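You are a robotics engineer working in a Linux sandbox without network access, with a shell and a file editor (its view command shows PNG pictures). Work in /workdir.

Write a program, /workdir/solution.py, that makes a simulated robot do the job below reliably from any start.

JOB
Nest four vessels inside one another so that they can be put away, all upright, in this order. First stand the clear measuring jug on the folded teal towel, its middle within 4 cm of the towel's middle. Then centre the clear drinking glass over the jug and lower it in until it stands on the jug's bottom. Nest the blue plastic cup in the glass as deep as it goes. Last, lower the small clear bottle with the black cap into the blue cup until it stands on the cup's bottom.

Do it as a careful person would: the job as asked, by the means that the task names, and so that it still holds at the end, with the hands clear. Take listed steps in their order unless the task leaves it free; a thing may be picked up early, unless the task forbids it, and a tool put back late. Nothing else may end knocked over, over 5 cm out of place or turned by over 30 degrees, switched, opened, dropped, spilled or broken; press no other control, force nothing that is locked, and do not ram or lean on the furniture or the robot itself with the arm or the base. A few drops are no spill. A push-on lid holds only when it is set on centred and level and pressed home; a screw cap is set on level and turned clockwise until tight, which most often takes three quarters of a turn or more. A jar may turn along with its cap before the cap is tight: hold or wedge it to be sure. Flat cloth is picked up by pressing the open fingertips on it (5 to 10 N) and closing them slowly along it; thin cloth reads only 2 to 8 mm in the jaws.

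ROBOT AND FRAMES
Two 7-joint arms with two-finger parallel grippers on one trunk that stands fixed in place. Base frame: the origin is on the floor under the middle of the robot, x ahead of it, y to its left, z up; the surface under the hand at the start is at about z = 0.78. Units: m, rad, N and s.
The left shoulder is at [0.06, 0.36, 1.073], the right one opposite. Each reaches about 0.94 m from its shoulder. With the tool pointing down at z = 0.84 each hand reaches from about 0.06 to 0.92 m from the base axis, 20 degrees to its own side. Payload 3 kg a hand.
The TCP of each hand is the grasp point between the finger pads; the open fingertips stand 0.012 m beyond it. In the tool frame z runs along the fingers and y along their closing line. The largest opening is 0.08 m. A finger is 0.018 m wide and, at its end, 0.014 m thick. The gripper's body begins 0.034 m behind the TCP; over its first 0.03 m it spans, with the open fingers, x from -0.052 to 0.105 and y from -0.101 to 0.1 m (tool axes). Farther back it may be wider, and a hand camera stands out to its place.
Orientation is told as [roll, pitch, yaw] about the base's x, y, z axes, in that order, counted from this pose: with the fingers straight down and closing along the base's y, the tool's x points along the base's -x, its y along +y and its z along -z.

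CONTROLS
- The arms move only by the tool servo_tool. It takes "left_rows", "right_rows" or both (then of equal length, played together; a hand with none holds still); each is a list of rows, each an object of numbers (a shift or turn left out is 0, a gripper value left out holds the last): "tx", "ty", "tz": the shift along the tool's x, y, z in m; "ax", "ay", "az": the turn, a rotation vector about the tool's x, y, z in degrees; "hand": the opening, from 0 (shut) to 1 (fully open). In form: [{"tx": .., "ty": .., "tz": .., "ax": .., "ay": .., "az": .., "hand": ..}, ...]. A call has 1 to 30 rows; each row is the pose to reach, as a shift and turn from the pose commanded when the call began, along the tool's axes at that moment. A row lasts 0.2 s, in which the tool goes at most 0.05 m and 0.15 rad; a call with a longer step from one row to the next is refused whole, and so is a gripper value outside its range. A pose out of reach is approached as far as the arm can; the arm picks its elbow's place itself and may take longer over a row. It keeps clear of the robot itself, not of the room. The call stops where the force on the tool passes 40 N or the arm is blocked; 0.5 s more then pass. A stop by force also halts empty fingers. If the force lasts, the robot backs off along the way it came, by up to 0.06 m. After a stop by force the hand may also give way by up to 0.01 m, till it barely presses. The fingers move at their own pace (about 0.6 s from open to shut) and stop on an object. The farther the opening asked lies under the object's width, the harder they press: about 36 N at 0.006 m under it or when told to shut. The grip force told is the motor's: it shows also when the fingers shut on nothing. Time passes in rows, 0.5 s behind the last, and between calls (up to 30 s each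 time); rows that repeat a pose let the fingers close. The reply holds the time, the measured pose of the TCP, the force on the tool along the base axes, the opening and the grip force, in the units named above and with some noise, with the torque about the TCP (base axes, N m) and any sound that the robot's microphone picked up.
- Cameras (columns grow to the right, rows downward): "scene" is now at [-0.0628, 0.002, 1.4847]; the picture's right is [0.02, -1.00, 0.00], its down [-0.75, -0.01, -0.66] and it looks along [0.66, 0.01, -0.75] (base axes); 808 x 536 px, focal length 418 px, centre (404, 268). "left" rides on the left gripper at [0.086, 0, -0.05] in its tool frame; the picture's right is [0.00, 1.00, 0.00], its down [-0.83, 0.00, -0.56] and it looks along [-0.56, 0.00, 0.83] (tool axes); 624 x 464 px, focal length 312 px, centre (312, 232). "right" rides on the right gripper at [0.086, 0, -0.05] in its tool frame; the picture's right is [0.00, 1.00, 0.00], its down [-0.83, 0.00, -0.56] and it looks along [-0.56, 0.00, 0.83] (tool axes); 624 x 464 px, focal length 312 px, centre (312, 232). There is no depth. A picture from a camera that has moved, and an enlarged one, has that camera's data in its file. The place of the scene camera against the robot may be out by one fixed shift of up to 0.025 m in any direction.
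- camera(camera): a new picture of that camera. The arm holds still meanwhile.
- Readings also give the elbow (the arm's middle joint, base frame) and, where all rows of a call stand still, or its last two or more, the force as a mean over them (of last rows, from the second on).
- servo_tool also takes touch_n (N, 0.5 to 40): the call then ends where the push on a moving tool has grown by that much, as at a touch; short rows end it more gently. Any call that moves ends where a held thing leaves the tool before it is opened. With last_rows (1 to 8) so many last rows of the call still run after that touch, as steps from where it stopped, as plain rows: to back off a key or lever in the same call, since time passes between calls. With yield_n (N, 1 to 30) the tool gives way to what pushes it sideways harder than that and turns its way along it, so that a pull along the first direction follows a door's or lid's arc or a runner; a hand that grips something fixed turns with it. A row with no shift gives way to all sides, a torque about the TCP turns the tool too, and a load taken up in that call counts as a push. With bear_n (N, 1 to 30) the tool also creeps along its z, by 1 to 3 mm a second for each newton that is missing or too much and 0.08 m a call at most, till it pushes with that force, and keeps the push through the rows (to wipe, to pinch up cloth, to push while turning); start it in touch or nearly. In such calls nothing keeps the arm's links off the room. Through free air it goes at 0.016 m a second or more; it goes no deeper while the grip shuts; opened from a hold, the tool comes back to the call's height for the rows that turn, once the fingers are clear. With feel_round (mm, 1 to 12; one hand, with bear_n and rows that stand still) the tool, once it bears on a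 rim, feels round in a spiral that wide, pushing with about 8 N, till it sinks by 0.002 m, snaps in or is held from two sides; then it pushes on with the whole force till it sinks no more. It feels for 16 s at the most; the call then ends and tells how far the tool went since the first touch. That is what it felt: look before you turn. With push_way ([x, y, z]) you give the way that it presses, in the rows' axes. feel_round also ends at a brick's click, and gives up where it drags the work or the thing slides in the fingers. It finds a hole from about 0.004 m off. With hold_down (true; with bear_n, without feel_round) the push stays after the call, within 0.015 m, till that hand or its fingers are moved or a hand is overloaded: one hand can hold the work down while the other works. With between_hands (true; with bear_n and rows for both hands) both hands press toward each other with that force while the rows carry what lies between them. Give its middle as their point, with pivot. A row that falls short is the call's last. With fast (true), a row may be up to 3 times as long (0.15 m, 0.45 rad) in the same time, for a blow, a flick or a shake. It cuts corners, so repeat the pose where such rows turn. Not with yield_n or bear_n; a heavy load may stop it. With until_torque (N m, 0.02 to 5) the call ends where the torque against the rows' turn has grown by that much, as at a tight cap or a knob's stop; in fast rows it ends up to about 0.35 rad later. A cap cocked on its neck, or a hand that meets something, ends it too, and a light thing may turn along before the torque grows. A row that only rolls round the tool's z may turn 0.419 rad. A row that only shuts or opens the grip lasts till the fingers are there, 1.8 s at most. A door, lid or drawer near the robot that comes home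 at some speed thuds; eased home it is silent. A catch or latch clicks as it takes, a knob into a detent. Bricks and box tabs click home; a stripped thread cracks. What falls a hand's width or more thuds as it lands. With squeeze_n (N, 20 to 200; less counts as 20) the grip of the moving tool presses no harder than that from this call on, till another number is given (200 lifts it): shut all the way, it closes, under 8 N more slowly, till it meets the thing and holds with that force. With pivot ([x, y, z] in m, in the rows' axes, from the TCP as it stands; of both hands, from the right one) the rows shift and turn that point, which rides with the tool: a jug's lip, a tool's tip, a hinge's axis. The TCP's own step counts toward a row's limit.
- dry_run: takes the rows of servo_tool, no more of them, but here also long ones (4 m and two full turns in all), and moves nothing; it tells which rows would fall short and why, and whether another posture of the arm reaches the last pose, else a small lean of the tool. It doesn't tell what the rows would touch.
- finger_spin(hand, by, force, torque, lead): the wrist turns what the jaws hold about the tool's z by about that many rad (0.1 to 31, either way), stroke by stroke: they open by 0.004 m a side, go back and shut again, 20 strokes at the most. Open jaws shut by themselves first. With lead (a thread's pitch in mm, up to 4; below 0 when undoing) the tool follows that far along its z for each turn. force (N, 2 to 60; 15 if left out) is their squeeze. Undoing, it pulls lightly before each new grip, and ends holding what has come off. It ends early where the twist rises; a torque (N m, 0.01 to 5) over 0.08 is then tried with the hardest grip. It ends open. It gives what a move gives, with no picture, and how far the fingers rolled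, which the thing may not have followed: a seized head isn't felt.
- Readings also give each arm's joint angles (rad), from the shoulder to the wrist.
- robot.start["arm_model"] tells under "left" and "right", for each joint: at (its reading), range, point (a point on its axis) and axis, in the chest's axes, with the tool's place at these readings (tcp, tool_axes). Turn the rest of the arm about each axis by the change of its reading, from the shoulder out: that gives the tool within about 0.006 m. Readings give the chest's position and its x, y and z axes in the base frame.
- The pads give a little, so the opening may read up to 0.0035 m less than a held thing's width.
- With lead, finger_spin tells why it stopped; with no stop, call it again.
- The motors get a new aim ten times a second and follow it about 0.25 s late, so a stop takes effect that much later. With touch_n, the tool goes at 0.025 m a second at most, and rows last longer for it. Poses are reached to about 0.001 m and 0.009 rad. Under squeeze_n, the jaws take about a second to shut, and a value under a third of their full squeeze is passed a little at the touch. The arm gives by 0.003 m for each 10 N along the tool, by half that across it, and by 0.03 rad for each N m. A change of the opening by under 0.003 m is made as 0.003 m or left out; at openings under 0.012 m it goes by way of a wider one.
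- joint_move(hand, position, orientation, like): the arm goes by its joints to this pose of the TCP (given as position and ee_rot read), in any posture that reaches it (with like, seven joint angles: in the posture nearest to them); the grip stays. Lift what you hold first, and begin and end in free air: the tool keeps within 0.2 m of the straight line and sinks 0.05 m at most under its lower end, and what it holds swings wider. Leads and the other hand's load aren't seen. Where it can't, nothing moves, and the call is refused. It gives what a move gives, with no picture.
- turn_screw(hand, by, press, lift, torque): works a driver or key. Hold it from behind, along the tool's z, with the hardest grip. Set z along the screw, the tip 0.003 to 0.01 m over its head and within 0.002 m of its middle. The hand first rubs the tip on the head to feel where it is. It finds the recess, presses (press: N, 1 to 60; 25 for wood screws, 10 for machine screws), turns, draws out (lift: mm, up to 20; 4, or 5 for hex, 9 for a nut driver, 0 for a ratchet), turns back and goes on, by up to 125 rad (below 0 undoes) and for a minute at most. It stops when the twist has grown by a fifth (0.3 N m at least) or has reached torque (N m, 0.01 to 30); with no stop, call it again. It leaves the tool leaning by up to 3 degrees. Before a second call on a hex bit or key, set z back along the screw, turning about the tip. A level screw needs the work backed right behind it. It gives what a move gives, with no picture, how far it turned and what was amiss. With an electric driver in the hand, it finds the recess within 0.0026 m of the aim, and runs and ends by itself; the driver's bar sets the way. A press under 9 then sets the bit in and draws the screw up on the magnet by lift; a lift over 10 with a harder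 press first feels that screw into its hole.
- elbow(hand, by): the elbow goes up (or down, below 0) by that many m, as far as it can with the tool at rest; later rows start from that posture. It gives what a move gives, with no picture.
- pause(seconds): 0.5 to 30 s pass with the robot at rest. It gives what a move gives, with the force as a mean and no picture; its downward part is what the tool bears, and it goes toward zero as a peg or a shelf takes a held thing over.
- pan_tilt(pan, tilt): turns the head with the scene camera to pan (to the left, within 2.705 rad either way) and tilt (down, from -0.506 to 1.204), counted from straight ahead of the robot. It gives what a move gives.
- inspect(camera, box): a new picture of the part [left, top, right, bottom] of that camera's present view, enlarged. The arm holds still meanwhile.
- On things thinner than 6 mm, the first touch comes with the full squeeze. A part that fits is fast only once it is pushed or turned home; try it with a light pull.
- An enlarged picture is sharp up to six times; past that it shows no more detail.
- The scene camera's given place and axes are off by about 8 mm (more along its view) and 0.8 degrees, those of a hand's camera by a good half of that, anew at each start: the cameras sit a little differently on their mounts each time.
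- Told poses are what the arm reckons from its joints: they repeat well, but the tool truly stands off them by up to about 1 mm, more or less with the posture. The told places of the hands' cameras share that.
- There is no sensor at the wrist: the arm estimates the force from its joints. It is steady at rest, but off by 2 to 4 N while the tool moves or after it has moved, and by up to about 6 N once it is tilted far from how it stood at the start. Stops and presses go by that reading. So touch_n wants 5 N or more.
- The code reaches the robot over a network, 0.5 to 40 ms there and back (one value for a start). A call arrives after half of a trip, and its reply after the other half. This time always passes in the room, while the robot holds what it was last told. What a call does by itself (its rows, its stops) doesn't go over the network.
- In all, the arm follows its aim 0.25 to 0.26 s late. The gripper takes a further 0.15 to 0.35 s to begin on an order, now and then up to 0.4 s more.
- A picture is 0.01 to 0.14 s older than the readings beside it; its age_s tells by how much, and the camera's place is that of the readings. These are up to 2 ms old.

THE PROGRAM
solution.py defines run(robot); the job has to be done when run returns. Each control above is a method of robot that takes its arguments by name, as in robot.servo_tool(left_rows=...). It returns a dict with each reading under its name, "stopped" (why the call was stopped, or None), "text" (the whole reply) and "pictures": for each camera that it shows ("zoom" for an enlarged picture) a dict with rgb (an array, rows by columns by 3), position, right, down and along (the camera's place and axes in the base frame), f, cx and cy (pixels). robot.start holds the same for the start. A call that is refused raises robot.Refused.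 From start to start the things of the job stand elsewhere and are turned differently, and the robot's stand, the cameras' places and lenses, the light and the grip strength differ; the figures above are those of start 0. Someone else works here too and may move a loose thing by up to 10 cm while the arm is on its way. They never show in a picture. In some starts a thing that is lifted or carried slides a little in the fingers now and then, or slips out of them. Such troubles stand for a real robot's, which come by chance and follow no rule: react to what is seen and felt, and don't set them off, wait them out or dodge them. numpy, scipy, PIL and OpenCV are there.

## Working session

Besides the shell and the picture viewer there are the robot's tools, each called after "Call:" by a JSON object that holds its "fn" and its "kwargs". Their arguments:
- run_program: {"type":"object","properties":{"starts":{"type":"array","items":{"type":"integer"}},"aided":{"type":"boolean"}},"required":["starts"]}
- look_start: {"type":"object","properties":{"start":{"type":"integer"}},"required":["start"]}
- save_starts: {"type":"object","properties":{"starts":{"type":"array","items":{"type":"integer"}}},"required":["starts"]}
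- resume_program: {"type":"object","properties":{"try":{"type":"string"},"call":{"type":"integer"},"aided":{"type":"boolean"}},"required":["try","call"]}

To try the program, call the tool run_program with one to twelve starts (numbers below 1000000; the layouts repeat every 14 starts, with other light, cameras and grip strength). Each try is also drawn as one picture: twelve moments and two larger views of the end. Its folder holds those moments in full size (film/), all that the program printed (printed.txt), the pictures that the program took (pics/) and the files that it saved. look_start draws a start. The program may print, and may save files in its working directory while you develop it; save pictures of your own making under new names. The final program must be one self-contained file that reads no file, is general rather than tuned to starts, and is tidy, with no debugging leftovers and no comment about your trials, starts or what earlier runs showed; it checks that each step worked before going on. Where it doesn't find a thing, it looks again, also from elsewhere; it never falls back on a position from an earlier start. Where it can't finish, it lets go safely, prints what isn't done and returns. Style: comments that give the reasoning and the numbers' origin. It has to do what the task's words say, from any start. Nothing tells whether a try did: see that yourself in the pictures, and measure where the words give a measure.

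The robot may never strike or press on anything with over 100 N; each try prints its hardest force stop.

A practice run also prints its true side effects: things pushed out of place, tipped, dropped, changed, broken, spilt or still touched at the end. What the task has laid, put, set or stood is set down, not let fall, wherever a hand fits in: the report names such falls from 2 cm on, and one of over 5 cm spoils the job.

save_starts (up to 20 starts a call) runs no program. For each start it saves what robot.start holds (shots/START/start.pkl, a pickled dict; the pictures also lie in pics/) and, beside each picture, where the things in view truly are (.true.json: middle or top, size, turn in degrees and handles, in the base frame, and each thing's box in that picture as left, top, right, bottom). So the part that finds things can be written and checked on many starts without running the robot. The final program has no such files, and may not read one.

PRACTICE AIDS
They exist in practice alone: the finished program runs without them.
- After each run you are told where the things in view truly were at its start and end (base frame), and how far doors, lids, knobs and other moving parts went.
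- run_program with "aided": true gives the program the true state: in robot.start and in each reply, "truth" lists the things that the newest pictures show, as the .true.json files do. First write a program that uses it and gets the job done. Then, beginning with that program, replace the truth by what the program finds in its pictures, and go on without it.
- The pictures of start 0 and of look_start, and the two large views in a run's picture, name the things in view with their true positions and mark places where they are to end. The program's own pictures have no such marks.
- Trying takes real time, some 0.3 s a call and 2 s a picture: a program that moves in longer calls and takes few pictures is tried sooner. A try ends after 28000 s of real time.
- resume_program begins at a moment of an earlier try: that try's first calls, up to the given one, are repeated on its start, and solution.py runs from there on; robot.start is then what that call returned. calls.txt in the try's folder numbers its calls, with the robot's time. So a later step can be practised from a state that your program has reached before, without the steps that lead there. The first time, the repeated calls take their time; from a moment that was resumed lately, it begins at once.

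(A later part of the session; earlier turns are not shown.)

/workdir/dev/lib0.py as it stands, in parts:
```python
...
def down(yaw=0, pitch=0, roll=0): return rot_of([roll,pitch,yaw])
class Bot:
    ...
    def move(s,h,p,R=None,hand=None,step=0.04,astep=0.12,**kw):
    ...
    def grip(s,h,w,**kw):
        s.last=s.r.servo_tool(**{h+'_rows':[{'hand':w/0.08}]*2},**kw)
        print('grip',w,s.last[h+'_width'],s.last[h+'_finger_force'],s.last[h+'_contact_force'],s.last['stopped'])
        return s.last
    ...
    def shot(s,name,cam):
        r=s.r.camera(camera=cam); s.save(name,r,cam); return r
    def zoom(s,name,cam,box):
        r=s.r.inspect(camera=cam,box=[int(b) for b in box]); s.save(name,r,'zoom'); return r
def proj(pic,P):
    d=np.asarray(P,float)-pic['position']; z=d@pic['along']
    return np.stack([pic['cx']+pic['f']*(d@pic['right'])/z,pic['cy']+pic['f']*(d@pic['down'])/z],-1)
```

Call:
{"fn": "run_program", "kwargs": {"starts": [0], "aided": true}}

```text
start 0: the program ran to its end; ended at 13 s after 16 calls; force stops 0; side effects: none; picture: runs/002_start0/film.png
truly, at the start (base frame, m): measuring jug middle [0.685, 0.391, 0.852], turned -56.0 degrees; folded hand towel middle [0.658, 0.138, 0.807], turned -89.0 degrees; tooth glass middle [0.803, -0.355, 0.845], turned 21.0 degrees; plastic cup middle [0.677, -0.446, 0.83], turned 33.0 degrees; travel bottle middle [0.66, -0.35, 0.819], turned -180.0 degrees; travel bottle cap middle [0.66, -0.35, 0.854], turned 180.0 degrees
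truly, at the end (base frame, m): measuring jug middle [0.685, 0.391, 0.852], turned -56.0 degrees; folded hand towel middle [0.658, 0.138, 0.807], turned -89.0 degrees; tooth glass middle [0.803, -0.355, 0.845], turned 21.0 degrees; plastic cup middle [0.677, -0.446, 0.83], turned 33.0 degrees; travel bottle middle [0.66, -0.35, 0.819], turned -180.0 degrees; travel bottle cap middle [0.66, -0.35, 0.854], turned 180.0 degrees
3, 0.12, 0.145], 'yaw': -56.0, 'tilt': 0, 'foot_top_z': [0.78, 0.925], 'handles': [[0.73, 0.324, 0.86]]}, {'name': 'folded hand towel', 'centre': [0.658, 0.138, 0.807], 'size': [0.238, 0.176, 0.055], 'yaw': -89.0, 'tilt': 0, 'foot_top_z': [0.77, 0.843]}, {'name': 'tooth glass', 'centre': [0.803, -0.355, 0.845], 'size': [0.088, 0.086, 0.13], 'yaw': 21.0, 'tilt': 0, 'foot_top_z': [0.78, 0.91]}, {'name': 'plastic cup', 'centre': [0.677, -0.446, 0.83], 'size': [0.074, 0.072, 0.1], 'yaw': 33.0, 'tilt': 0, 'foot_top_z': [0.78, 0.88]}, {'name': 'travel bottle', 'centre': [0.66, -0.35, 0.819], 'size': [0.048, 0.048, 0.078], 'yaw': -180.0, 'tilt': 0, 'foot_top_z': [0.78, 0.858]}, {'name': 'travel bottle cap', 'centre': [0.66, -0.35, 0.854], 'size': [0.033, 0.033, 0.015], 'yaw': 180.0, 'tilt': 0, 'foot_top_z': [0.846, 0.861]}]
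5.36 times; it has an f, cx and cy of its own
{'position': array([-0.0628,  0.002 ,  1.4847]), 'right': array([ 0.0196, -0.9998,  0.    ]), 'down': array([-0.7541, -0.0148, -0.6565]), 'along': array([ 0.6564,  0.0129, -0.7543]), 'f': 2242.5, 'cx': 682.7, 'cy': 498.5, 'age_s': 0.042, 'rgb': (536, 808, 3)}
left to [0.45 0.12 1.1 ] at [0.4498 0.1203 1.1   ] rot [0.002, 0.0, 0.0] F [-0.5, 1.3, 0.7] w 0.0801 0.0 t 1.7 []
t: 1.7
left_position: [0.4498, 0.1203, 1.1]
left_ee_rot: [0.002, 0.0, 0.0]
left_contact_force: [-0.5, 1.3, 0.7]
left_wrist_torque: [-0.08, 0.03, 0.01]
left_width: 0.0801
left_finger_force: 0.0
left_joint angles: [0.325, -0.298, 0.211, 2.311, 0.066, 1.126, 0.497]
left_elbow: [0.0391, 0.3491, 1.399]
right_position: [0.5226, -0.3252, 1.2376]
right_ee_rot: [0.0, 0.0, 0.0]
right_contact_force: [-0.8, 0.1, -0.1]
right_wrist_torque: [-0.01, -0.09, -0.03]
right_width: 0.0801
right_finger_force: 0.2
right_joint angles: [-0.017, -0.3, 0.079, 1.965, 0.023, 1.475, 0.054]
right_elbow: [0.0449, -0.353, 1.399]
left joints allow a turn about the tool's z of: [4.363, -2.269]
chest position: [-0.0001, -0.0001, 1.0731]
chest axes: [[1.0, 0.0, 0.0], [0.0, 1.0, 0.0], [0.0, 0.0, 1.0]]
head pan, tilt: [0.019, 0.855]
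right to [ 0.45 -0.2   1.15] at [ 0.4494 -0.2006  1.1503] rot [0.0, 0.002, 1.573] F [0.7, 2.0, 2.8] w 0.0801 0.0 t 5.1 []
left to [0.45 0.1  1.  ] at [0.4499 0.1007 1.    ] rot [0.003, 0.0, 1.573] F [-0.6, 2.1, -2.1] w 0.0801 0.0 t 8.5 []
right to [ 0.45 -0.12  1.08] at [ 0.4498 -0.12    1.0804] rot [0.0, -0.595, 1.573] F [0.1, 2.7, 2.1] w 0.0801 0.1 t 10.1 []
grip 0.04 0.04 0.1 [-1.4, 1.7, -1.5] None
grip 0.0 0.0 28.2 [-1.4, 1.8, -1.5] None
```

```bash
cd /workdir; ls runs/002_start0 runs/002_start0/*/; cat runs/002_start0/calls.txt | cut -c1-200
```

```text
runs/002_start0:
calls.txt
film
film.png
pics
printed.txt
r_fing.pkl
r_fing2.pkl
r_fing3.pkl
r_fing4.pkl
solution.py
z_bottle.pkl
z_cup.pkl
z_fing.pkl
z_glass.pkl
z_jug.pkl
z_towel.pkl

runs/002_start0/film/:
00_0s.png
01_0s.png
02_5s.png
03_5s.png
04_5s.png
05_5s.png
06_10s.png
07_10s.png
08_10s.png
09_10s.png
10_13s.png
11_13s.png

runs/002_start0/pics/:
000_left.json
000_left.png
000_right.json
000_right.png
000_scene.json
000_scene.png
001_zoom.json
001_zoom.png
002_zoom.json
002_zoom.png
003_zoom.json
003_zoom.png
004_zoom.json
004_zoom.png
005_zoom.json
005_zoom.png
007_zoom.json
007_zoom.png
011_right.json
011_right.png
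014_right.json
014_right.png
016_right.json
016_right.png
018_right.json
018_right.png
1 0.1 s inspect
2 0.1 s inspect
3 0.2 s inspect
4 0.3 s inspect
5 0.3 s inspect
6 1.7 s servo_tool
7 1.7 s inspect
8 5.1 s servo_tool
9 8.5 s servo_tool
10 8.6 s camera
11 10.1 s servo_tool
12 10.1 s camera
13 11.5 s servo_tool
14 11.5 s camera
15 12.9 s servo_tool
16 12.9 s camera
```

```bash
cd /workdir; cat > dev/mont.py <<'EOF'
import sys,cv2,numpy as np
out=sys.argv[1]; cols=int(sys.argv[2]); sc=float(sys.argv[3])
ims=[cv2.imread(f) for f in sys.argv[4:]]
H=max(i.shape[0] for i in ims); W=max(i.shape[1] for i in ims)
g=[]
for i,f in zip(ims,sys.argv[4:]):
    c=np.zeros((H,W,3),np.uint8); c[:i.shape[0],:i.shape[1]]=i
    c=cv2.resize(c,None,fx=sc,fy=sc,interpolation=cv2.INTER_AREA if sc<1 else cv2.INTER_CUBIC)
    cv2.putText(c,f.split('/')[-1][:-4],(5,15),0,0.5,(0,0,255),1); g.append(c)
while len(g)%cols: g.append(np.zeros_like(g[0]))
cv2.imwrite(out,np.vstack([np.hstack(g[k:k+cols]) for k in range(0,len(g),cols)]))
EOF
python3 dev/mont.py dev/a.png 2 1 runs/002_start0/pics/00[1-7]_zoom.png; python3 dev/mont.py dev/b.png 2 1.3 runs/002_start0/pics/01*_right.png
```

```text
(no output)
```

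View /workdir/dev/a.png

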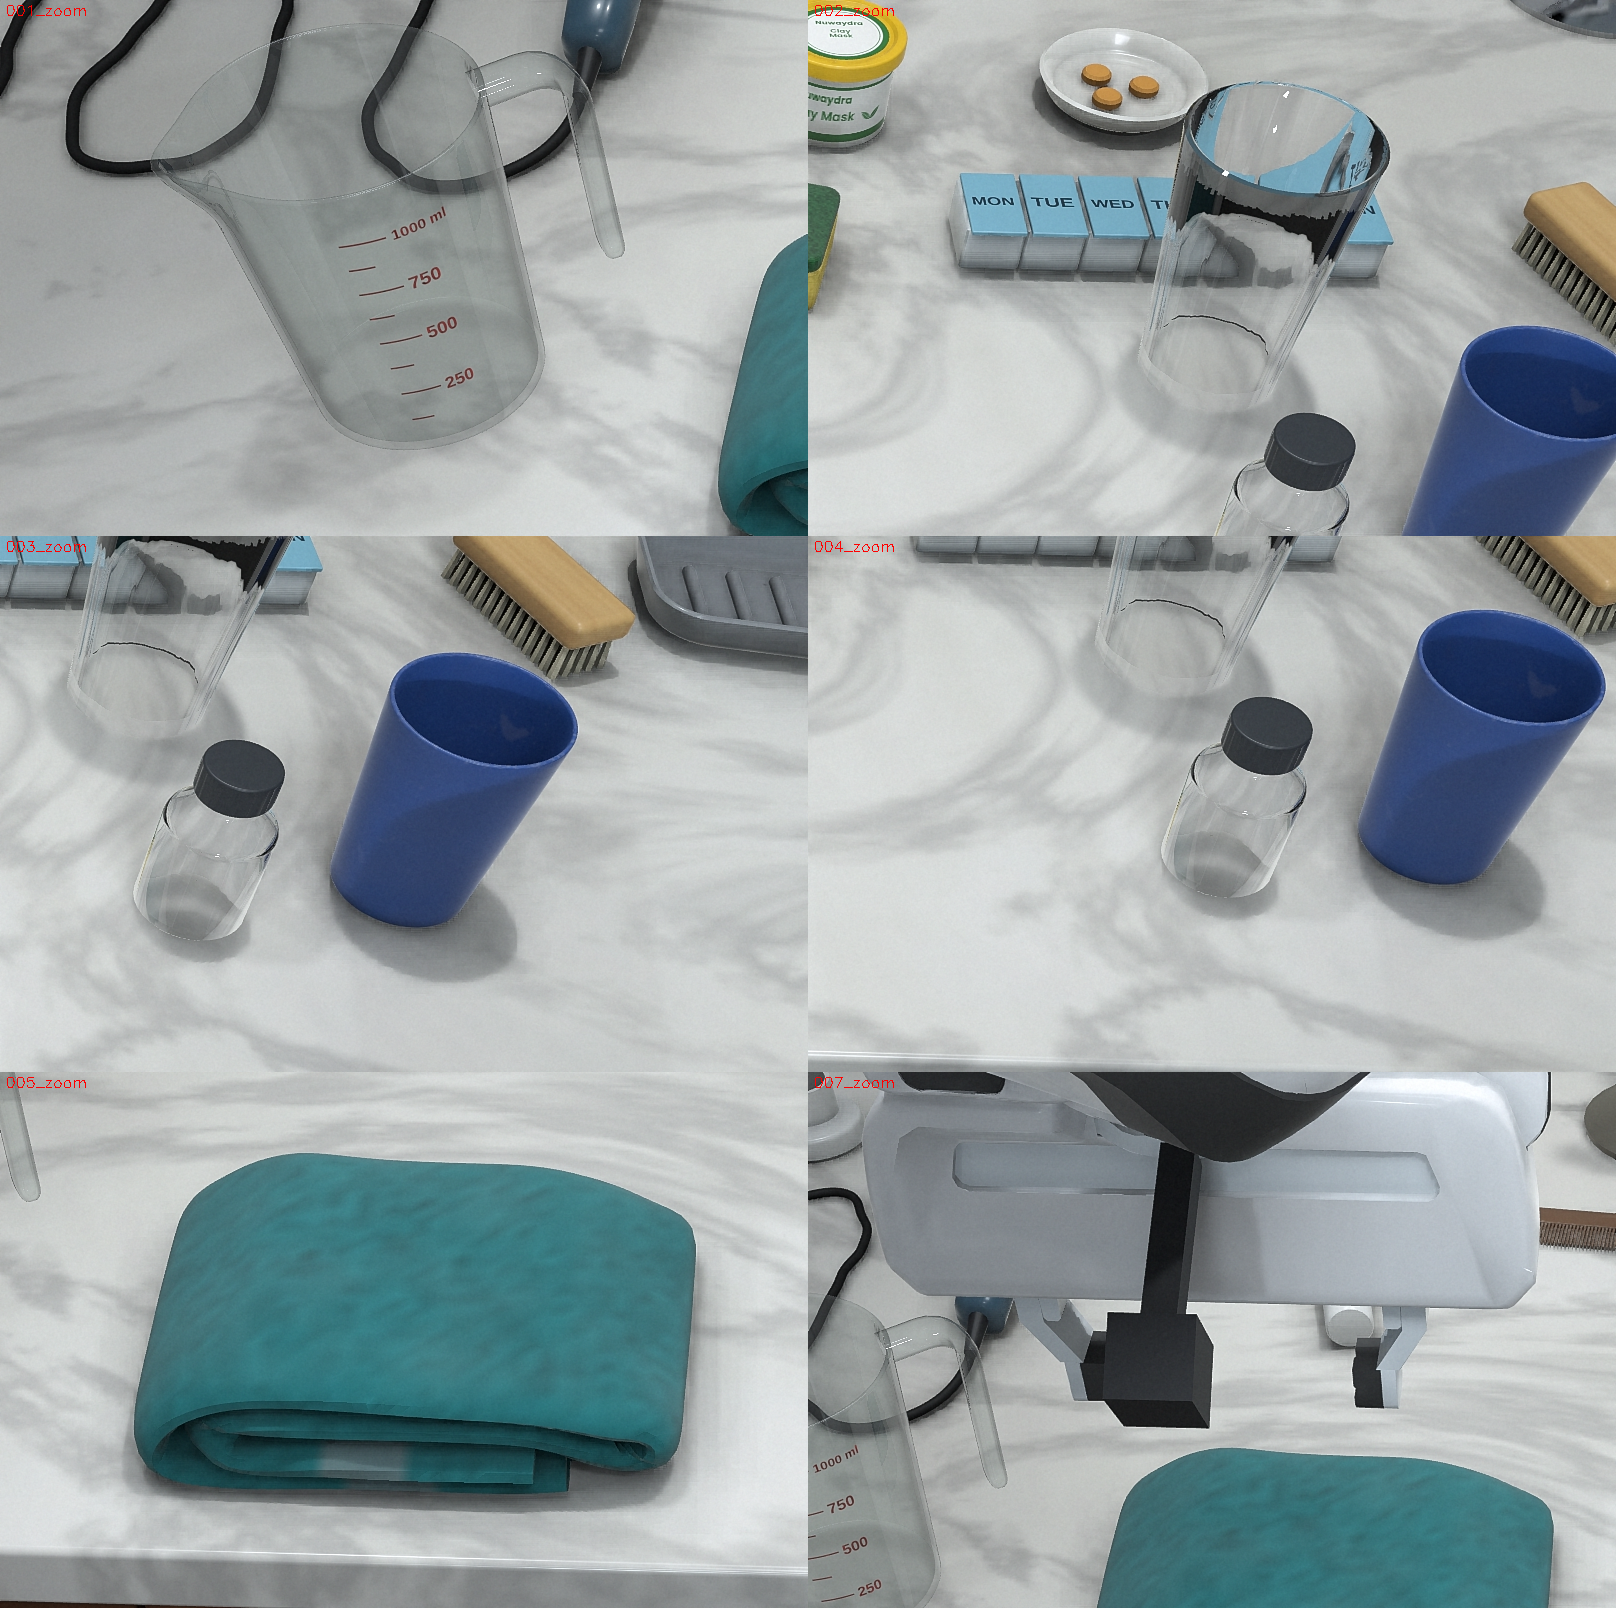

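View /workdir/dev/b.png

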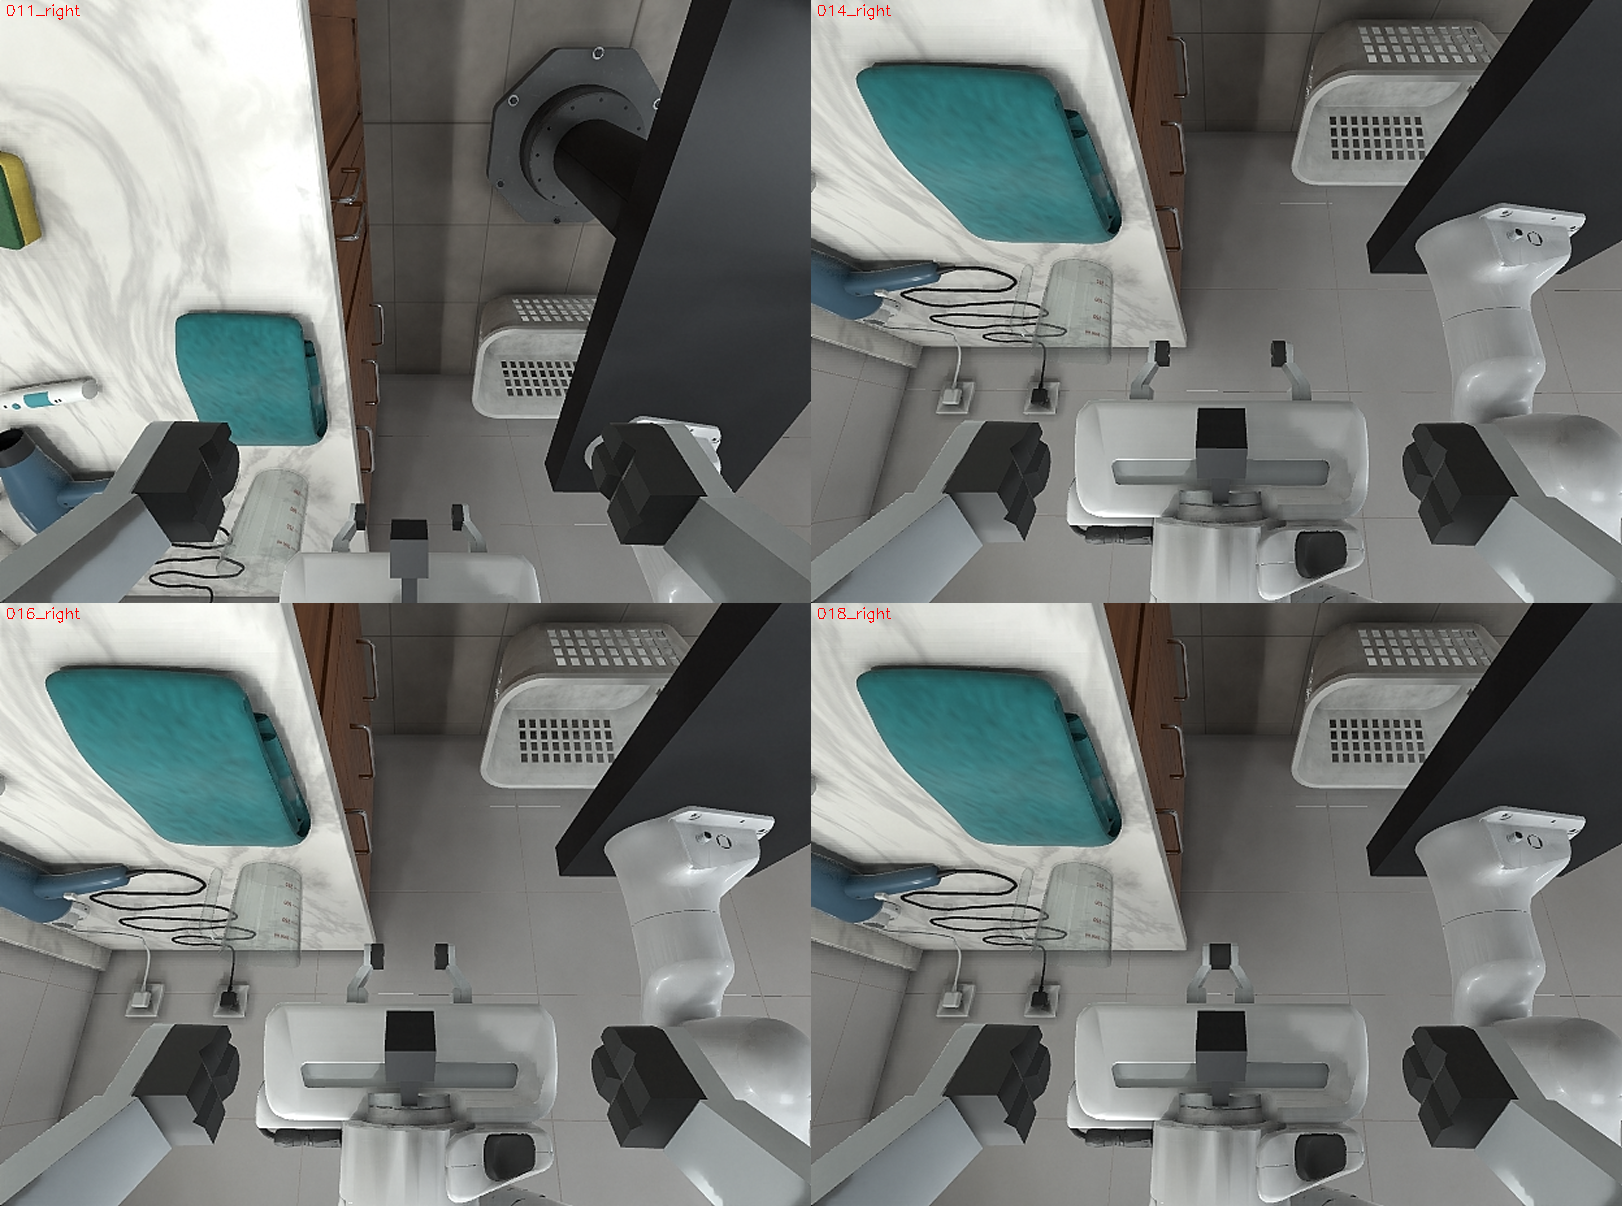

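```bash
cd /workdir; cat >> dev/lib0.py <<'EOF'
def truth(r):
    t=r['truth']; return {x['name']:x for x in (t['things'] if isinstance(t,dict) else t)}
CAM=np.array([0.086,0,-0.05])
def zoom_at(b,name,cam,pic,P,w):
    u,v=proj(pic,P); H,W=pic['rgb'].shape[:2]
    hw=w*pic['f']/((np.asarray(P)-pic['position'])@pic['along']); hh=hw*H/W
    u=np.clip(u,hw,W-hw); v=np.clip(v,hh,H-hh)
    return b.zoom(name,cam,[u-hw,v-hh,u+hw,v+hh])
EOF
cat dev/lib0.py > solution.py; cat >> solution.py <<'EOF'
def run(robot):
    b=Bot(robot); T=truth(robot.start)
    b.move('right',[0.45,-0.12,1.05],down(np.pi/2,-0.9))
    b.move('left',[0.45,0.1,1.0],down(np.pi/2))
    b.grip('left',0.03)
    pic=b.shot('r_fing','right')['pictures']['right']
    zoom_at(b,'z_fing','right',pic,[0.45,0.1,1.015],0.06)
    b.move('left',[0.45,0.1,1.0],down(0))
    zoom_at(b,'z_fing2','right',pic,[0.45,0.1,1.015],0.12)
    b.move('right',[0.45,-0.3,1.1],down(0))
    R=down(0,-0.9)
    b.move('left',[0.45,0.39,1.05],R)
    b.move('left',np.array([0.40,0.39,0.86])-R@CAM,R)
    pic=b.shot('l_side','left')['pictures']['left']
    zoom_at(b,'z_jug','left',pic,T['measuring jug']['centre'],0.13)
    b.move('left',np.array([0.36,0.14,0.85])-R@CAM,R)
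    pic=b.shot('l_side2','left')['pictures']['left']
    zoom_at(b,'z_towel','left',pic,T['folded hand towel']['centre'],0.16)
    b.move('right',[0.45,-0.2,1.05],R)
    b.move('right',np.array([0.45,-0.2,0.85])-R@CAM,R)
    pic=b.shot('r_side','right')['pictures']['right']
    zoom_at(b,'z_glass','right',pic,T['tooth glass']['centre'],0.11)
    b.move('right',np.array([0.45,-0.4,0.85])-R@CAM,R)
    pic=b.shot('r_side2','right')['pictures']['right']
    zoom_at(b,'z_cup','right',pic,T['plastic cup']['centre'],0.09)
    zoom_at(b,'z_bottle','right',pic,T['travel bottle']['centre'],0.07)
EOF
```

```text
(no output)
```

Call:
{"fn": "run_program", "kwargs": {"starts": [0], "aided": true}}

```text
start 0: the program ran to its end; ended at 29 s after 23 calls; force stops 0; side effects: none; picture: runs/003_start0/film.png
truly, at the start (base frame, m): measuring jug middle [0.685, 0.391, 0.852], turned -56.0 degrees; folded hand towel middle [0.658, 0.138, 0.807], turned -89.0 degrees; tooth glass middle [0.803, -0.355, 0.845], turned 21.0 degrees; plastic cup middle [0.677, -0.446, 0.83], turned 33.0 degrees; travel bottle middle [0.66, -0.35, 0.819], turned -180.0 degrees; travel bottle cap middle [0.66, -0.35, 0.854], turned 180.0 degrees
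truly, at the end (base frame, m): measuring jug middle [0.685, 0.391, 0.852], turned -56.0 degrees; folded hand towel middle [0.658, 0.138, 0.807], turned -89.0 degrees; tooth glass middle [0.803, -0.355, 0.845], turned 21.0 degrees; plastic cup middle [0.677, -0.446, 0.83], turned 33.0 degrees; travel bottle middle [0.66, -0.35, 0.819], turned -180.0 degrees; travel bottle cap middle [0.66, -0.35, 0.854], turned 180.0 degrees; saturday lid middle [0.897, -0.41, 0.806], turned to -0.0 degrees (shut 0.0, open 115.0); friday lid middle [0.897, -0.38, 0.806], turned to -0.0 degrees (shut 0.0, open 115.0); sunday lid middle [0.897, -0.44, 0.806], turned to -0.0 degrees (shut 0.0, open 115.0); thursday lid middle [0.897, -0.35, 0.806], turned to -0.0 degrees (shut 0.0, open 115.0); wednesday lid middle [0.897, -0.32, 0.806], turned to -0.0 degrees (shut 0.0, open 115.0); weekly pill box middle [0.9, -0.35, 0.792], turned -180.0 degrees; nail brush middle [0.87, -0.56, 0.797], turned -160.0 degrees; right top drawer middle [0.768, -0.559, 0.632], slid to 0.0 (shut 0.0, open 0.38); tuesday lid middle [0.897, -0.29, 0.806], turned to -0.0 degrees (shut 0.0, open 115.0); monday lid middle [0.897, -0.26, 0.806], turned to -0.0 degrees (shut 0.0, open 115.0)
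truly, parts that move: monday lid turns from 0 (shut) to 115 (open) degrees: -0 at the start, -0 to -0 on the way, -0 at the end; tuesday lid turns from 0 (shut) to 115 (open) degrees: -0 at the start, -0 to -0 on the way, -0 at the end; wednesday lid turns from 0 (shut) to 115 (open) degrees: -0 at the start, -0 to -0 on the way, -0 at the end; thursday lid turns from 0 (shut) to 115 (open) degrees: -0 at the start, -0 to -0 on the way, -0 at the end; sunday lid turns from 0 (shut) to 115 (open) degrees: -0 at the start, -0 to -0 on the way, -0 at the end; right top drawer slides from 0 (shut) to 380 (open) mm: 0 at the start, 0 to 0 on the way, 0 at the end; saturday lid turns from 0 (shut) to 115 (open) degrees: -0 at the start, -0 to -0 on the way, -0 at the end; friday lid turns from 0 (shut) to 115 (open) degrees: -0 at the start, -0 to -0 on the way, -0 at the end
right to [ 0.45 -0.12  1.05] at [ 0.4502 -0.1199  1.051 ] rot [-0.003, -0.902, 1.573] F [1.8, 2.4, 3.1] w 0.0801 0.0 t 3.6 []
left to [0.45 0.1  1.  ] at [0.4501 0.0998 1.    ] rot [-0.005, -0.005, 1.569] F [-1.1, 1.2, -1.5] w 0.0801 0.0 t 7.0 []
grip 0.03 0.0297 0.2 [-0.3, 0.0, -1.5] None
left to [0.45 0.1  1.  ] at [0.45   0.0996 0.9999] rot [-0.004, 0.001, 0.0] F [-2.8, 0.7, -0.9] w 0.0297 0.1 t 12.0 []
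right to [ 0.45 -0.3   1.1 ] at [ 0.4496 -0.3004  1.1005] rot [-0.002, -0.005, -0.002] F [-0.8, 2.0, 1.1] w 0.0801 0.1 t 15.6 []
left to [0.45 0.39 1.05] at [0.4502 0.3908 1.0504] rot [0.004, -0.899, -0.004] F [0.0, 1.6, -1.8] w 0.0297 0.0 t 18.4 []
left to [0.4926 0.39   0.8963] at [0.4539 0.3904 1.0329] rot [0.002, -0.901, -0.002] F [-1.6, 3.2, 0.2] w 0.0297 0.0 t 19.4 []
short
left to [0.4526 0.14   0.8863] at [0.4542 0.3906 1.0334] rot [0.002, -0.901, -0.002] F [-1.5, 3.3, 0.0] w 0.0297 0.0 t 20.2 []
short
right to [ 0.45 -0.2   1.05] at [ 0.45   -0.1998  1.0505] rot [-0.002, -0.899, 0.0] F [0.6, 1.9, -0.5] w 0.0801 0.1 t 22.6 []
right to [ 0.5426 -0.2     0.8863] at [ 0.5432 -0.1998  0.8858] rot [-0.002, -0.899, 0.0] F [1.3, 0.6, 0.3] w 0.0801 0.2 t 26.2 []
right to [ 0.5426 -0.4     0.8863] at [ 0.543  -0.3995  0.8864] rot [-0.002, -0.897, 0.0] F [0.8, 2.1, 1.6] w 0.0801 0.2 t 28.6 []
```

```bash
cd /workdir; d=$(ls -d runs/*|tail -1); echo $d; python3 dev/mont.py dev/a.png 3 1 $d/pics/*_zoom.png $d/pics/0[1-9]*_{left,right}.png
```

```text
runs/003_start0
```

View /workdir/dev/a.png

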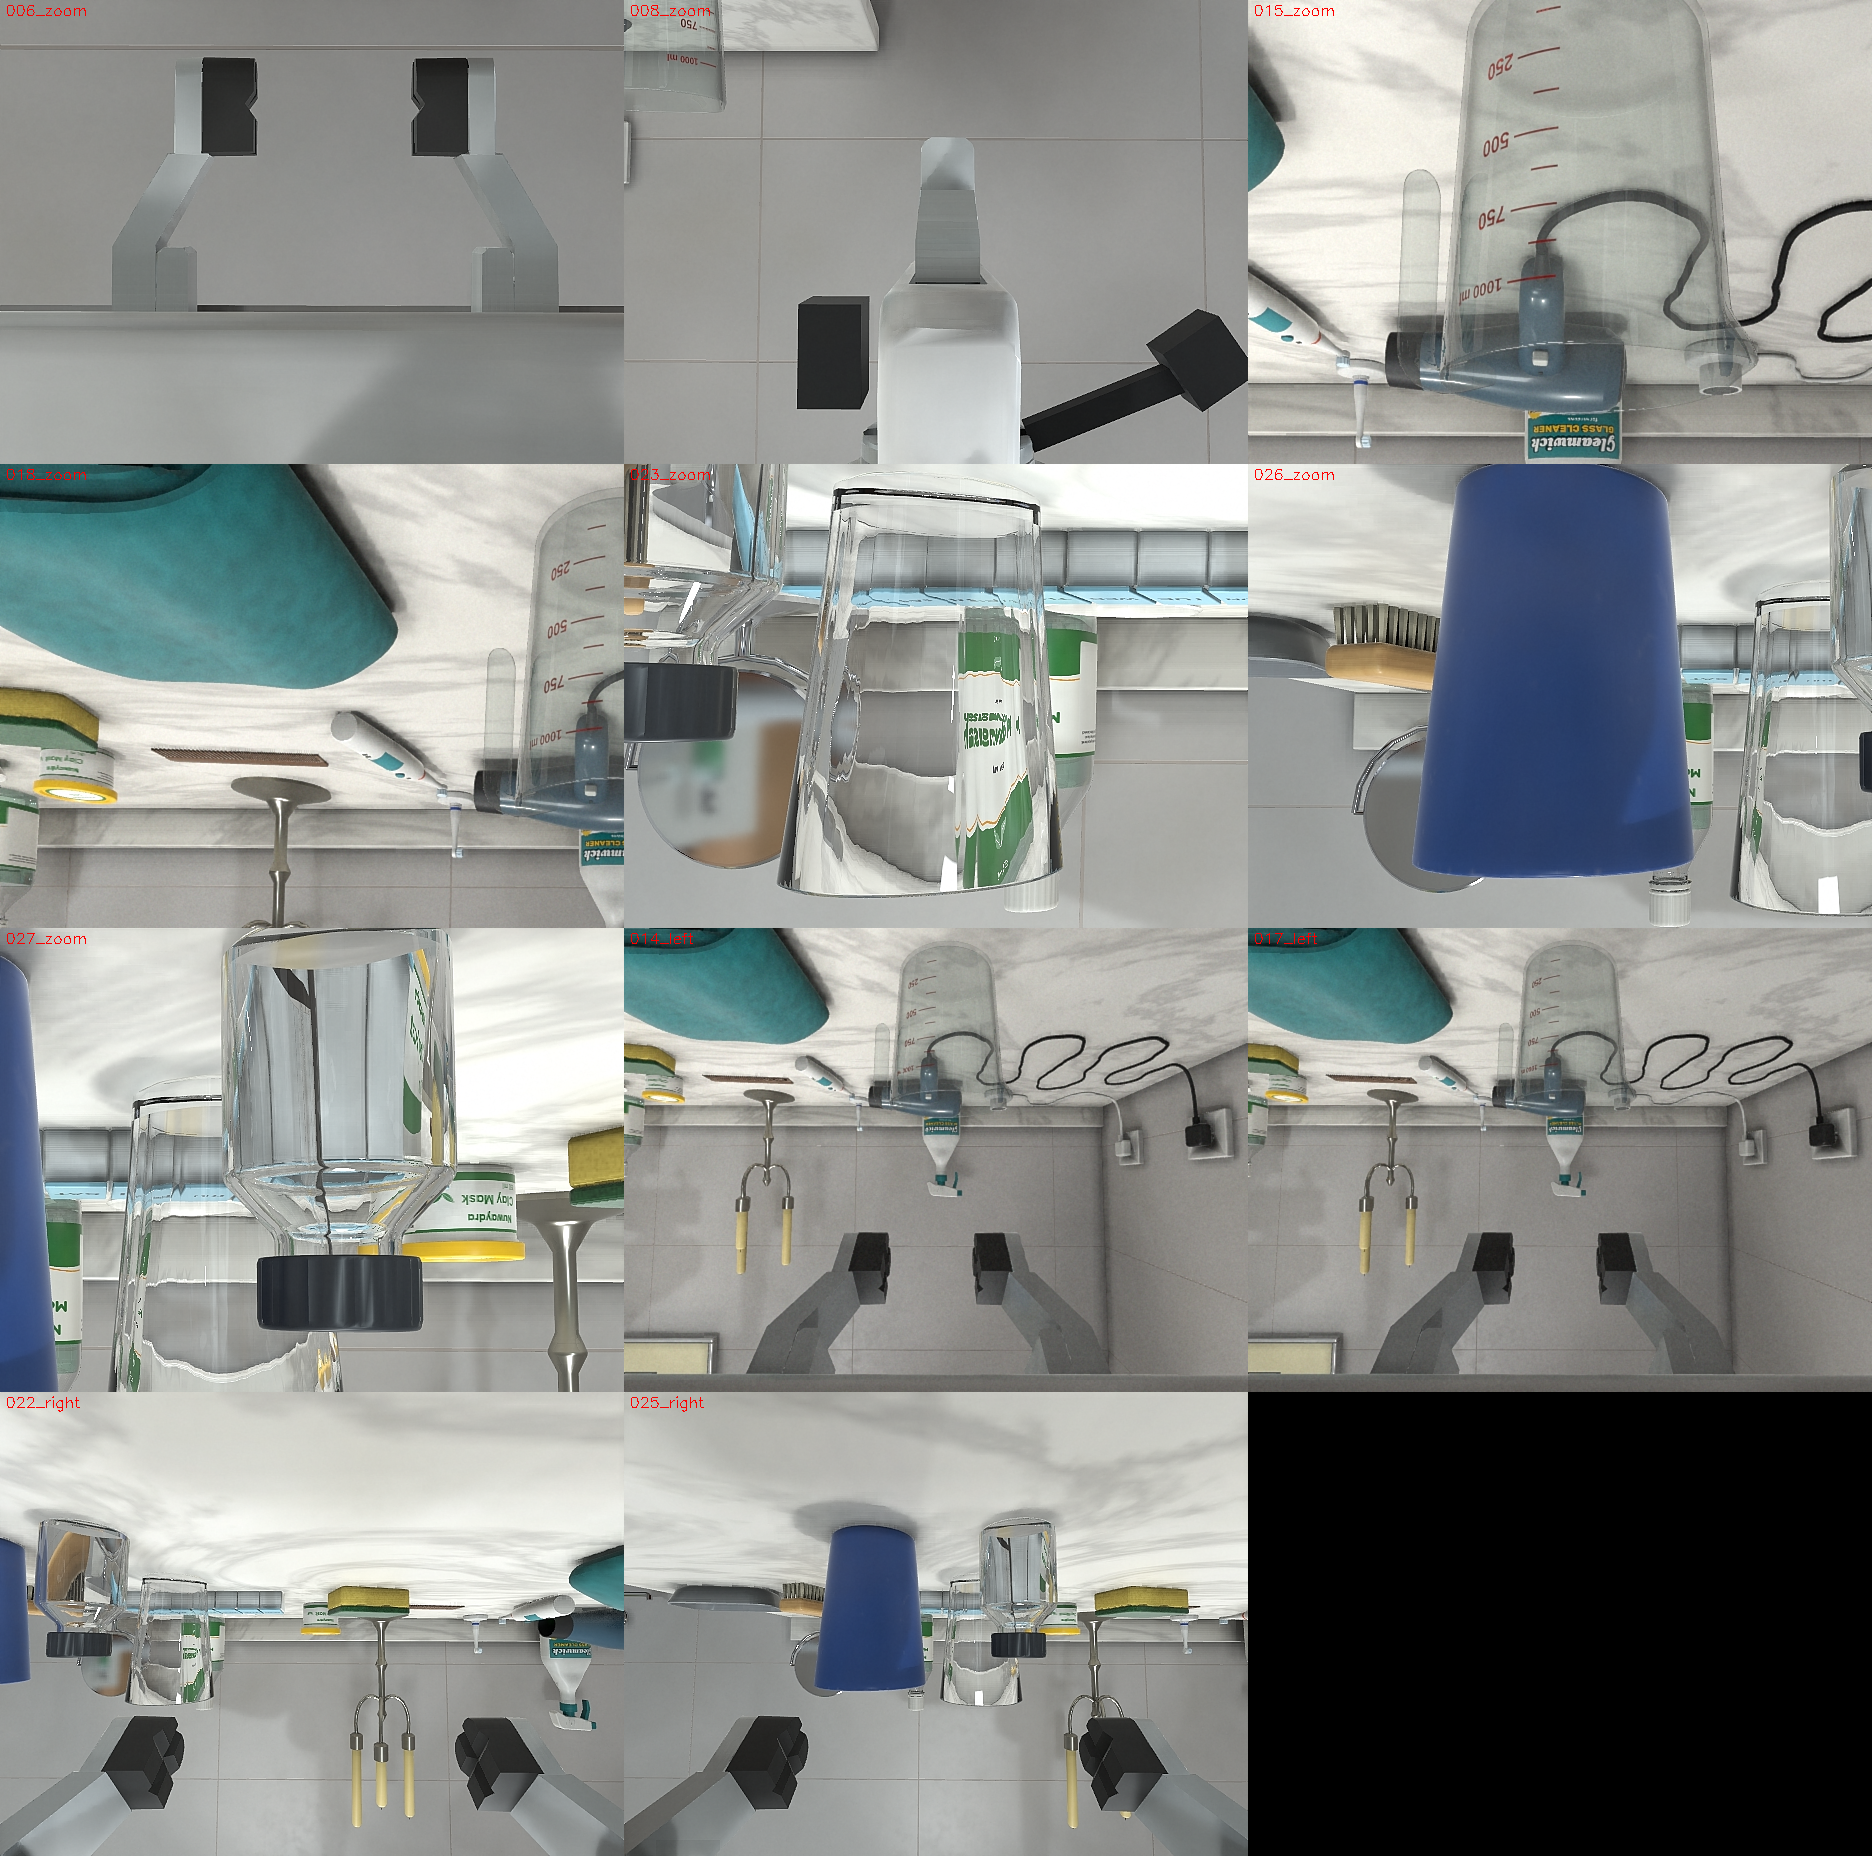

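```bash
cd /workdir; cat >> dev/lib0.py <<'EOF'
def show(b,cam='scene',names=None):
    r=b.r.camera(camera=cam); T=truth(r)
    for n,t in T.items():
        if any(k in n for k in('jug','glass','cup','bottle','towel')): print('   ',n,t['centre'],'yaw',t['yaw'],'tilt',t['tilt'],t['foot_top_z'])
    return T
def U(a): return np.array([np.cos(a),np.sin(a),0.0])
Z=np.array([0,0,1.0])
def jug_axis(t):
    c=np.array(t['centre'])-0.0145*U(np.radians(t['yaw'])); c[2]=t['centre'][2]-0.0725; return c
EOF
cat dev/lib0.py > solution.py; cat >> solution.py <<'EOF'
def run(robot):
    b=Bot(robot); T=truth(robot.start)
    sc=robot.start['pictures']['scene']
    J=jug_axis(T['measuring jug']); hy=np.radians(T['measuring jug']['yaw'])
    az=hy-np.pi/2   # grasp azimuth
    yaw=az+np.pi/2  # tool y along -radial
    tilt=np.radians(4)
    R=Rot.from_rotvec(tilt*np.cross(Z,U(az))).as_matrix()@down(yaw)
    g=J+0.058*U(az)+Z*0.138
    b.move('left',g+Z*0.08,R,hand=0.45)
    b.shot('l1','left')
    b.move('left',g,R,step=0.02)
    for w in (0.02,0.01): b.grip('left',w)
    b.grip('left',0.0,squeeze_n=40)
    zoom_at(b,'z1','scene',sc,g-Z*0.05,0.15)
    b.move('left',g+Z*0.09,R,step=0.02)
    show(b); zoom_at(b,'z2','scene',sc,g+Z*0.03,0.15)
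    W=np.array(T['folded hand towel']['centre']); W[2]=0.838
    W[:2]+=0.02*np.array([-0.77,-0.64])
    g2=g-J+W
    b.move('left',g2+Z*0.03,R,step=0.03)
    for k in range(1,16):
        r=b.move('left',g2+Z*(0.012-0.002*k),R)
        if r['left_contact_force'][2]>6: break
    show(b); zoom_at(b,'z3','scene',sc,g2-Z*0.06,0.15)
    b.grip('left',0.03)
    b.move('left',g2+Z*0.08,R,step=0.02)
    b.move('left',[0.5,0.4,1.15],down(0))
    T2=show(b); zoom_at(b,'z4','scene',sc,g2-Z*0.06,0.15)
    G=np.array(T['tooth glass']['centre']); G[2]=0.91
    b.move('right',G+Z*0.05,down(0),hand=0.1)
    b.shot('r1','right')
    b.move('right',G-Z*0.003,down(0),step=0.02)
    for w in (0.04,0.044,0.048,0.052,0.056,0.06,0.07): b.grip('right',w)
    b.shot('r2','right')
    b.move('right',G+Z*0.03,down(0),step=0.01)
    show(b); zoom_at(b,'z5','scene',sc,G,0.15)
    print(b.r.pause(seconds=3)['text'])
    show(b)
EOF
```

```text
(no output)
```

Call:
{"fn": "run_program", "kwargs": {"starts": [0], "aided": true}}

```text
start 0: the program ran to its end; ended at 60 s after 49 calls; force stops 0; side effects: tooth glass is still touched; picture: runs/004_start0/film.png
truly, at the start (base frame, m): measuring jug middle [0.685, 0.391, 0.852], turned -56.0 degrees; folded hand towel middle [0.658, 0.138, 0.807], turned -89.0 degrees; tooth glass middle [0.803, -0.355, 0.845], turned 21.0 degrees; plastic cup middle [0.677, -0.446, 0.83], turned 33.0 degrees; travel bottle middle [0.66, -0.35, 0.819], turned -180.0 degrees; travel bottle cap middle [0.66, -0.35, 0.854], turned 180.0 degrees
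truly, at the end (base frame, m): measuring jug middle [0.66, 0.389, 0.852], turned -58.0 degrees; folded hand towel middle [0.658, 0.138, 0.807], turned -89.0 degrees; tooth glass middle [0.803, -0.355, 0.877], turned 21.0 degrees; plastic cup middle [0.677, -0.446, 0.83], turned 33.0 degrees; travel bottle middle [0.66, -0.35, 0.819], turned -180.0 degrees; thursday lid middle [0.897, -0.35, 0.806], turned to -0.0 degrees (shut 0.0, open 115.0); travel bottle cap middle [0.66, -0.35, 0.854], turned 180.0 degrees; wednesday lid middle [0.897, -0.32, 0.806], turned to -0.0 degrees (shut 0.0, open 115.0); tuesday lid middle [0.897, -0.29, 0.806], turned to -0.0 degrees (shut 0.0, open 115.0); weekly pill box middle [0.9, -0.35, 0.792], turned -180.0 degrees; sunday lid middle [0.897, -0.44, 0.806], turned to -0.0 degrees (shut 0.0, open 115.0); monday lid middle [0.897, -0.26, 0.806], turned to -0.0 degrees (shut 0.0, open 115.0); nail brush middle [0.87, -0.56, 0.797], turned -160.0 degrees; vitamin tablet middle [1.018, -0.341, 0.79], turned -180.0 degrees; vitamin tablet middle [1.03, -0.363, 0.79], turned -180.0 degrees; small dish middle [1.03, -0.35, 0.79], turned -180.0 degrees
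truly, parts that move: dryer switch slides from 0 (shut) to 12 (open) mm: 0 at the start, 0 to 0 on the way, 0 at the end; left top drawer slides from 0 (shut) to 380 (open) mm: 0 at the start, 0 to 0 on the way, 0 at the end; thursday lid turns from 0 (shut) to 115 (open) degrees: -0 at the start, -0 to -0 on the way, -0 at the end; wednesday lid turns from 0 (shut) to 115 (open) degrees: -0 at the start, -0 to -0 on the way, -0 at the end; saturday lid turns from 0 (shut) to 115 (open) degrees: -0 at the start, -0 to -0 on the way, -0 at the end; tuesday lid turns from 0 (shut) to 115 (open) degrees: -0 at the start, -0 to -0 on the way, -0 at the end; sunday lid turns from 0 (shut) to 115 (open) degrees: -0 at the start, -0 to -0 on the way, -0 at the end; monday lid turns from 0 (shut) to 115 (open) degrees: -0 at the start, -0 to -0 on the way, -0 at the end
.88]
    travel bottle [0.66, -0.35, 0.819] yaw -180.0 tilt 0 [0.78, 0.858]
    travel bottle cap [0.66, -0.35, 0.854] yaw 180.0 tilt 0 [0.846, 0.861]
right to [ 0.803 -0.355  0.96 ] at [ 0.8026 -0.3556  0.9609] rot [0.0, 0.0, 0.0] F [-0.1, 1.0, 1.8] w 0.0081 0.0 t 31.4 []
right to [ 0.803 -0.355  0.907] at [ 0.8029 -0.3556  0.9081] rot [0.0, 0.0, 0.0] F [0.7, 3.4, 2.5] w 0.0081 0.1 t 32.8 []
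grip 0.04 0.04 0.0 [0.6, 3.2, 2.8] None
grip 0.044 0.044 0.1 [0.6, 3.2, 2.8] None
grip 0.048 0.0475 0.2 [0.6, 3.6, 2.9] None
grip 0.052 0.0491 0.2 [0.5, 3.4, 2.8] None
grip 0.056 0.0508 0.1 [0.9, 3.2, 2.5] None
grip 0.06 0.0524 0.0 [0.1, 3.0, 3.2] None
grip 0.07 0.0537 0.1 [0.6, 2.7, 2.8] None
right to [ 0.803 -0.355  0.94 ] at [ 0.8033 -0.3556  0.9396] rot [0.0, 0.0, 0.0] F [0.0, 1.8, -0.5] w 0.0539 0.0 t 56.7 []
    measuring jug [0.66, 0.389, 0.852] yaw -58.0 tilt 0 [0.78, 0.925]
    folded hand towel [0.658, 0.138, 0.807] yaw -89.0 tilt 0 [0.77, 0.843]
    tooth glass [0.803, -0.355, 0.877] yaw 21.0 tilt 0 [0.812, 0.942]
    plastic cup [0.677, -0.446, 0.83] yaw 33.0 tilt 0 [0.78, 0.88]
    travel bottle [0.66, -0.35, 0.819] yaw -180.0 tilt 0 [0.78, 0.858]
    travel bottle cap [0.66, -0.35, 0.854] yaw 180.0 tilt 0 [0.846, 0.861]
t: 60.3
left_position: [0.5004, 0.4002, 1.15]
left_ee_rot: [0.002, 0.0, 0.0]
left_contact_force: [-1.7, 1.9, -0.2]
left_mean force: [-1.77, 1.82, -0.16]
left_wrist_torque: [-0.14, -0.26, 0.03]
left_width: 0.0299
left_finger_force: 0.1
left_joint angles: [0.065, -0.372, -0.134, 2.253, -0.054, 1.257, -0.045]
left_elbow: [0.0221, 0.3741, 1.397]
right_position: [0.8031, -0.3556, 0.9393]
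right_ee_rot: [-0.002, 0.002, 0.0]
right_contact_force: [0.3, 1.7, -0.5]
right_mean force: [0.33, 1.69, -0.5]
right_wrist_torque: [-0.18, 0.31, -0.06]
right_width: 0.0539
right_finger_force: 0.1
right_joint angles: [-0.026, 0.75, 0.045, 1.293, -0.037, 1.1, 0.023]
right_elbow: [0.3361, -0.3629, 1.2481]
chest position: [0.0, -0.0001, 1.0731]
chest axes: [[1.0, 0.0, -0.0001], [0.0, 1.0, 0.0], [0.0001, 0.0, 1.0]]
head pan, tilt: [0.019, 0.855]
    measuring jug [0.66, 0.389, 0.852] yaw -58.0 tilt 0 [0.78, 0.925]
    folded hand towel [0.658, 0.138, 0.807] yaw -89.0 tilt 0 [0.77, 0.843]
    tooth glass [0.803, -0.355, 0.877] yaw 21.0 tilt 0 [0.812, 0.942]
    plastic cup [0.677, -0.446, 0.83] yaw 33.0 tilt 0 [0.78, 0.88]
    travel bottle [0.66, -0.35, 0.819] yaw -180.0 tilt 0 [0.78, 0.858]
    travel bottle cap [0.66, -0.35, 0.854] yaw 180.0 tilt 0 [0.846, 0.861]
```

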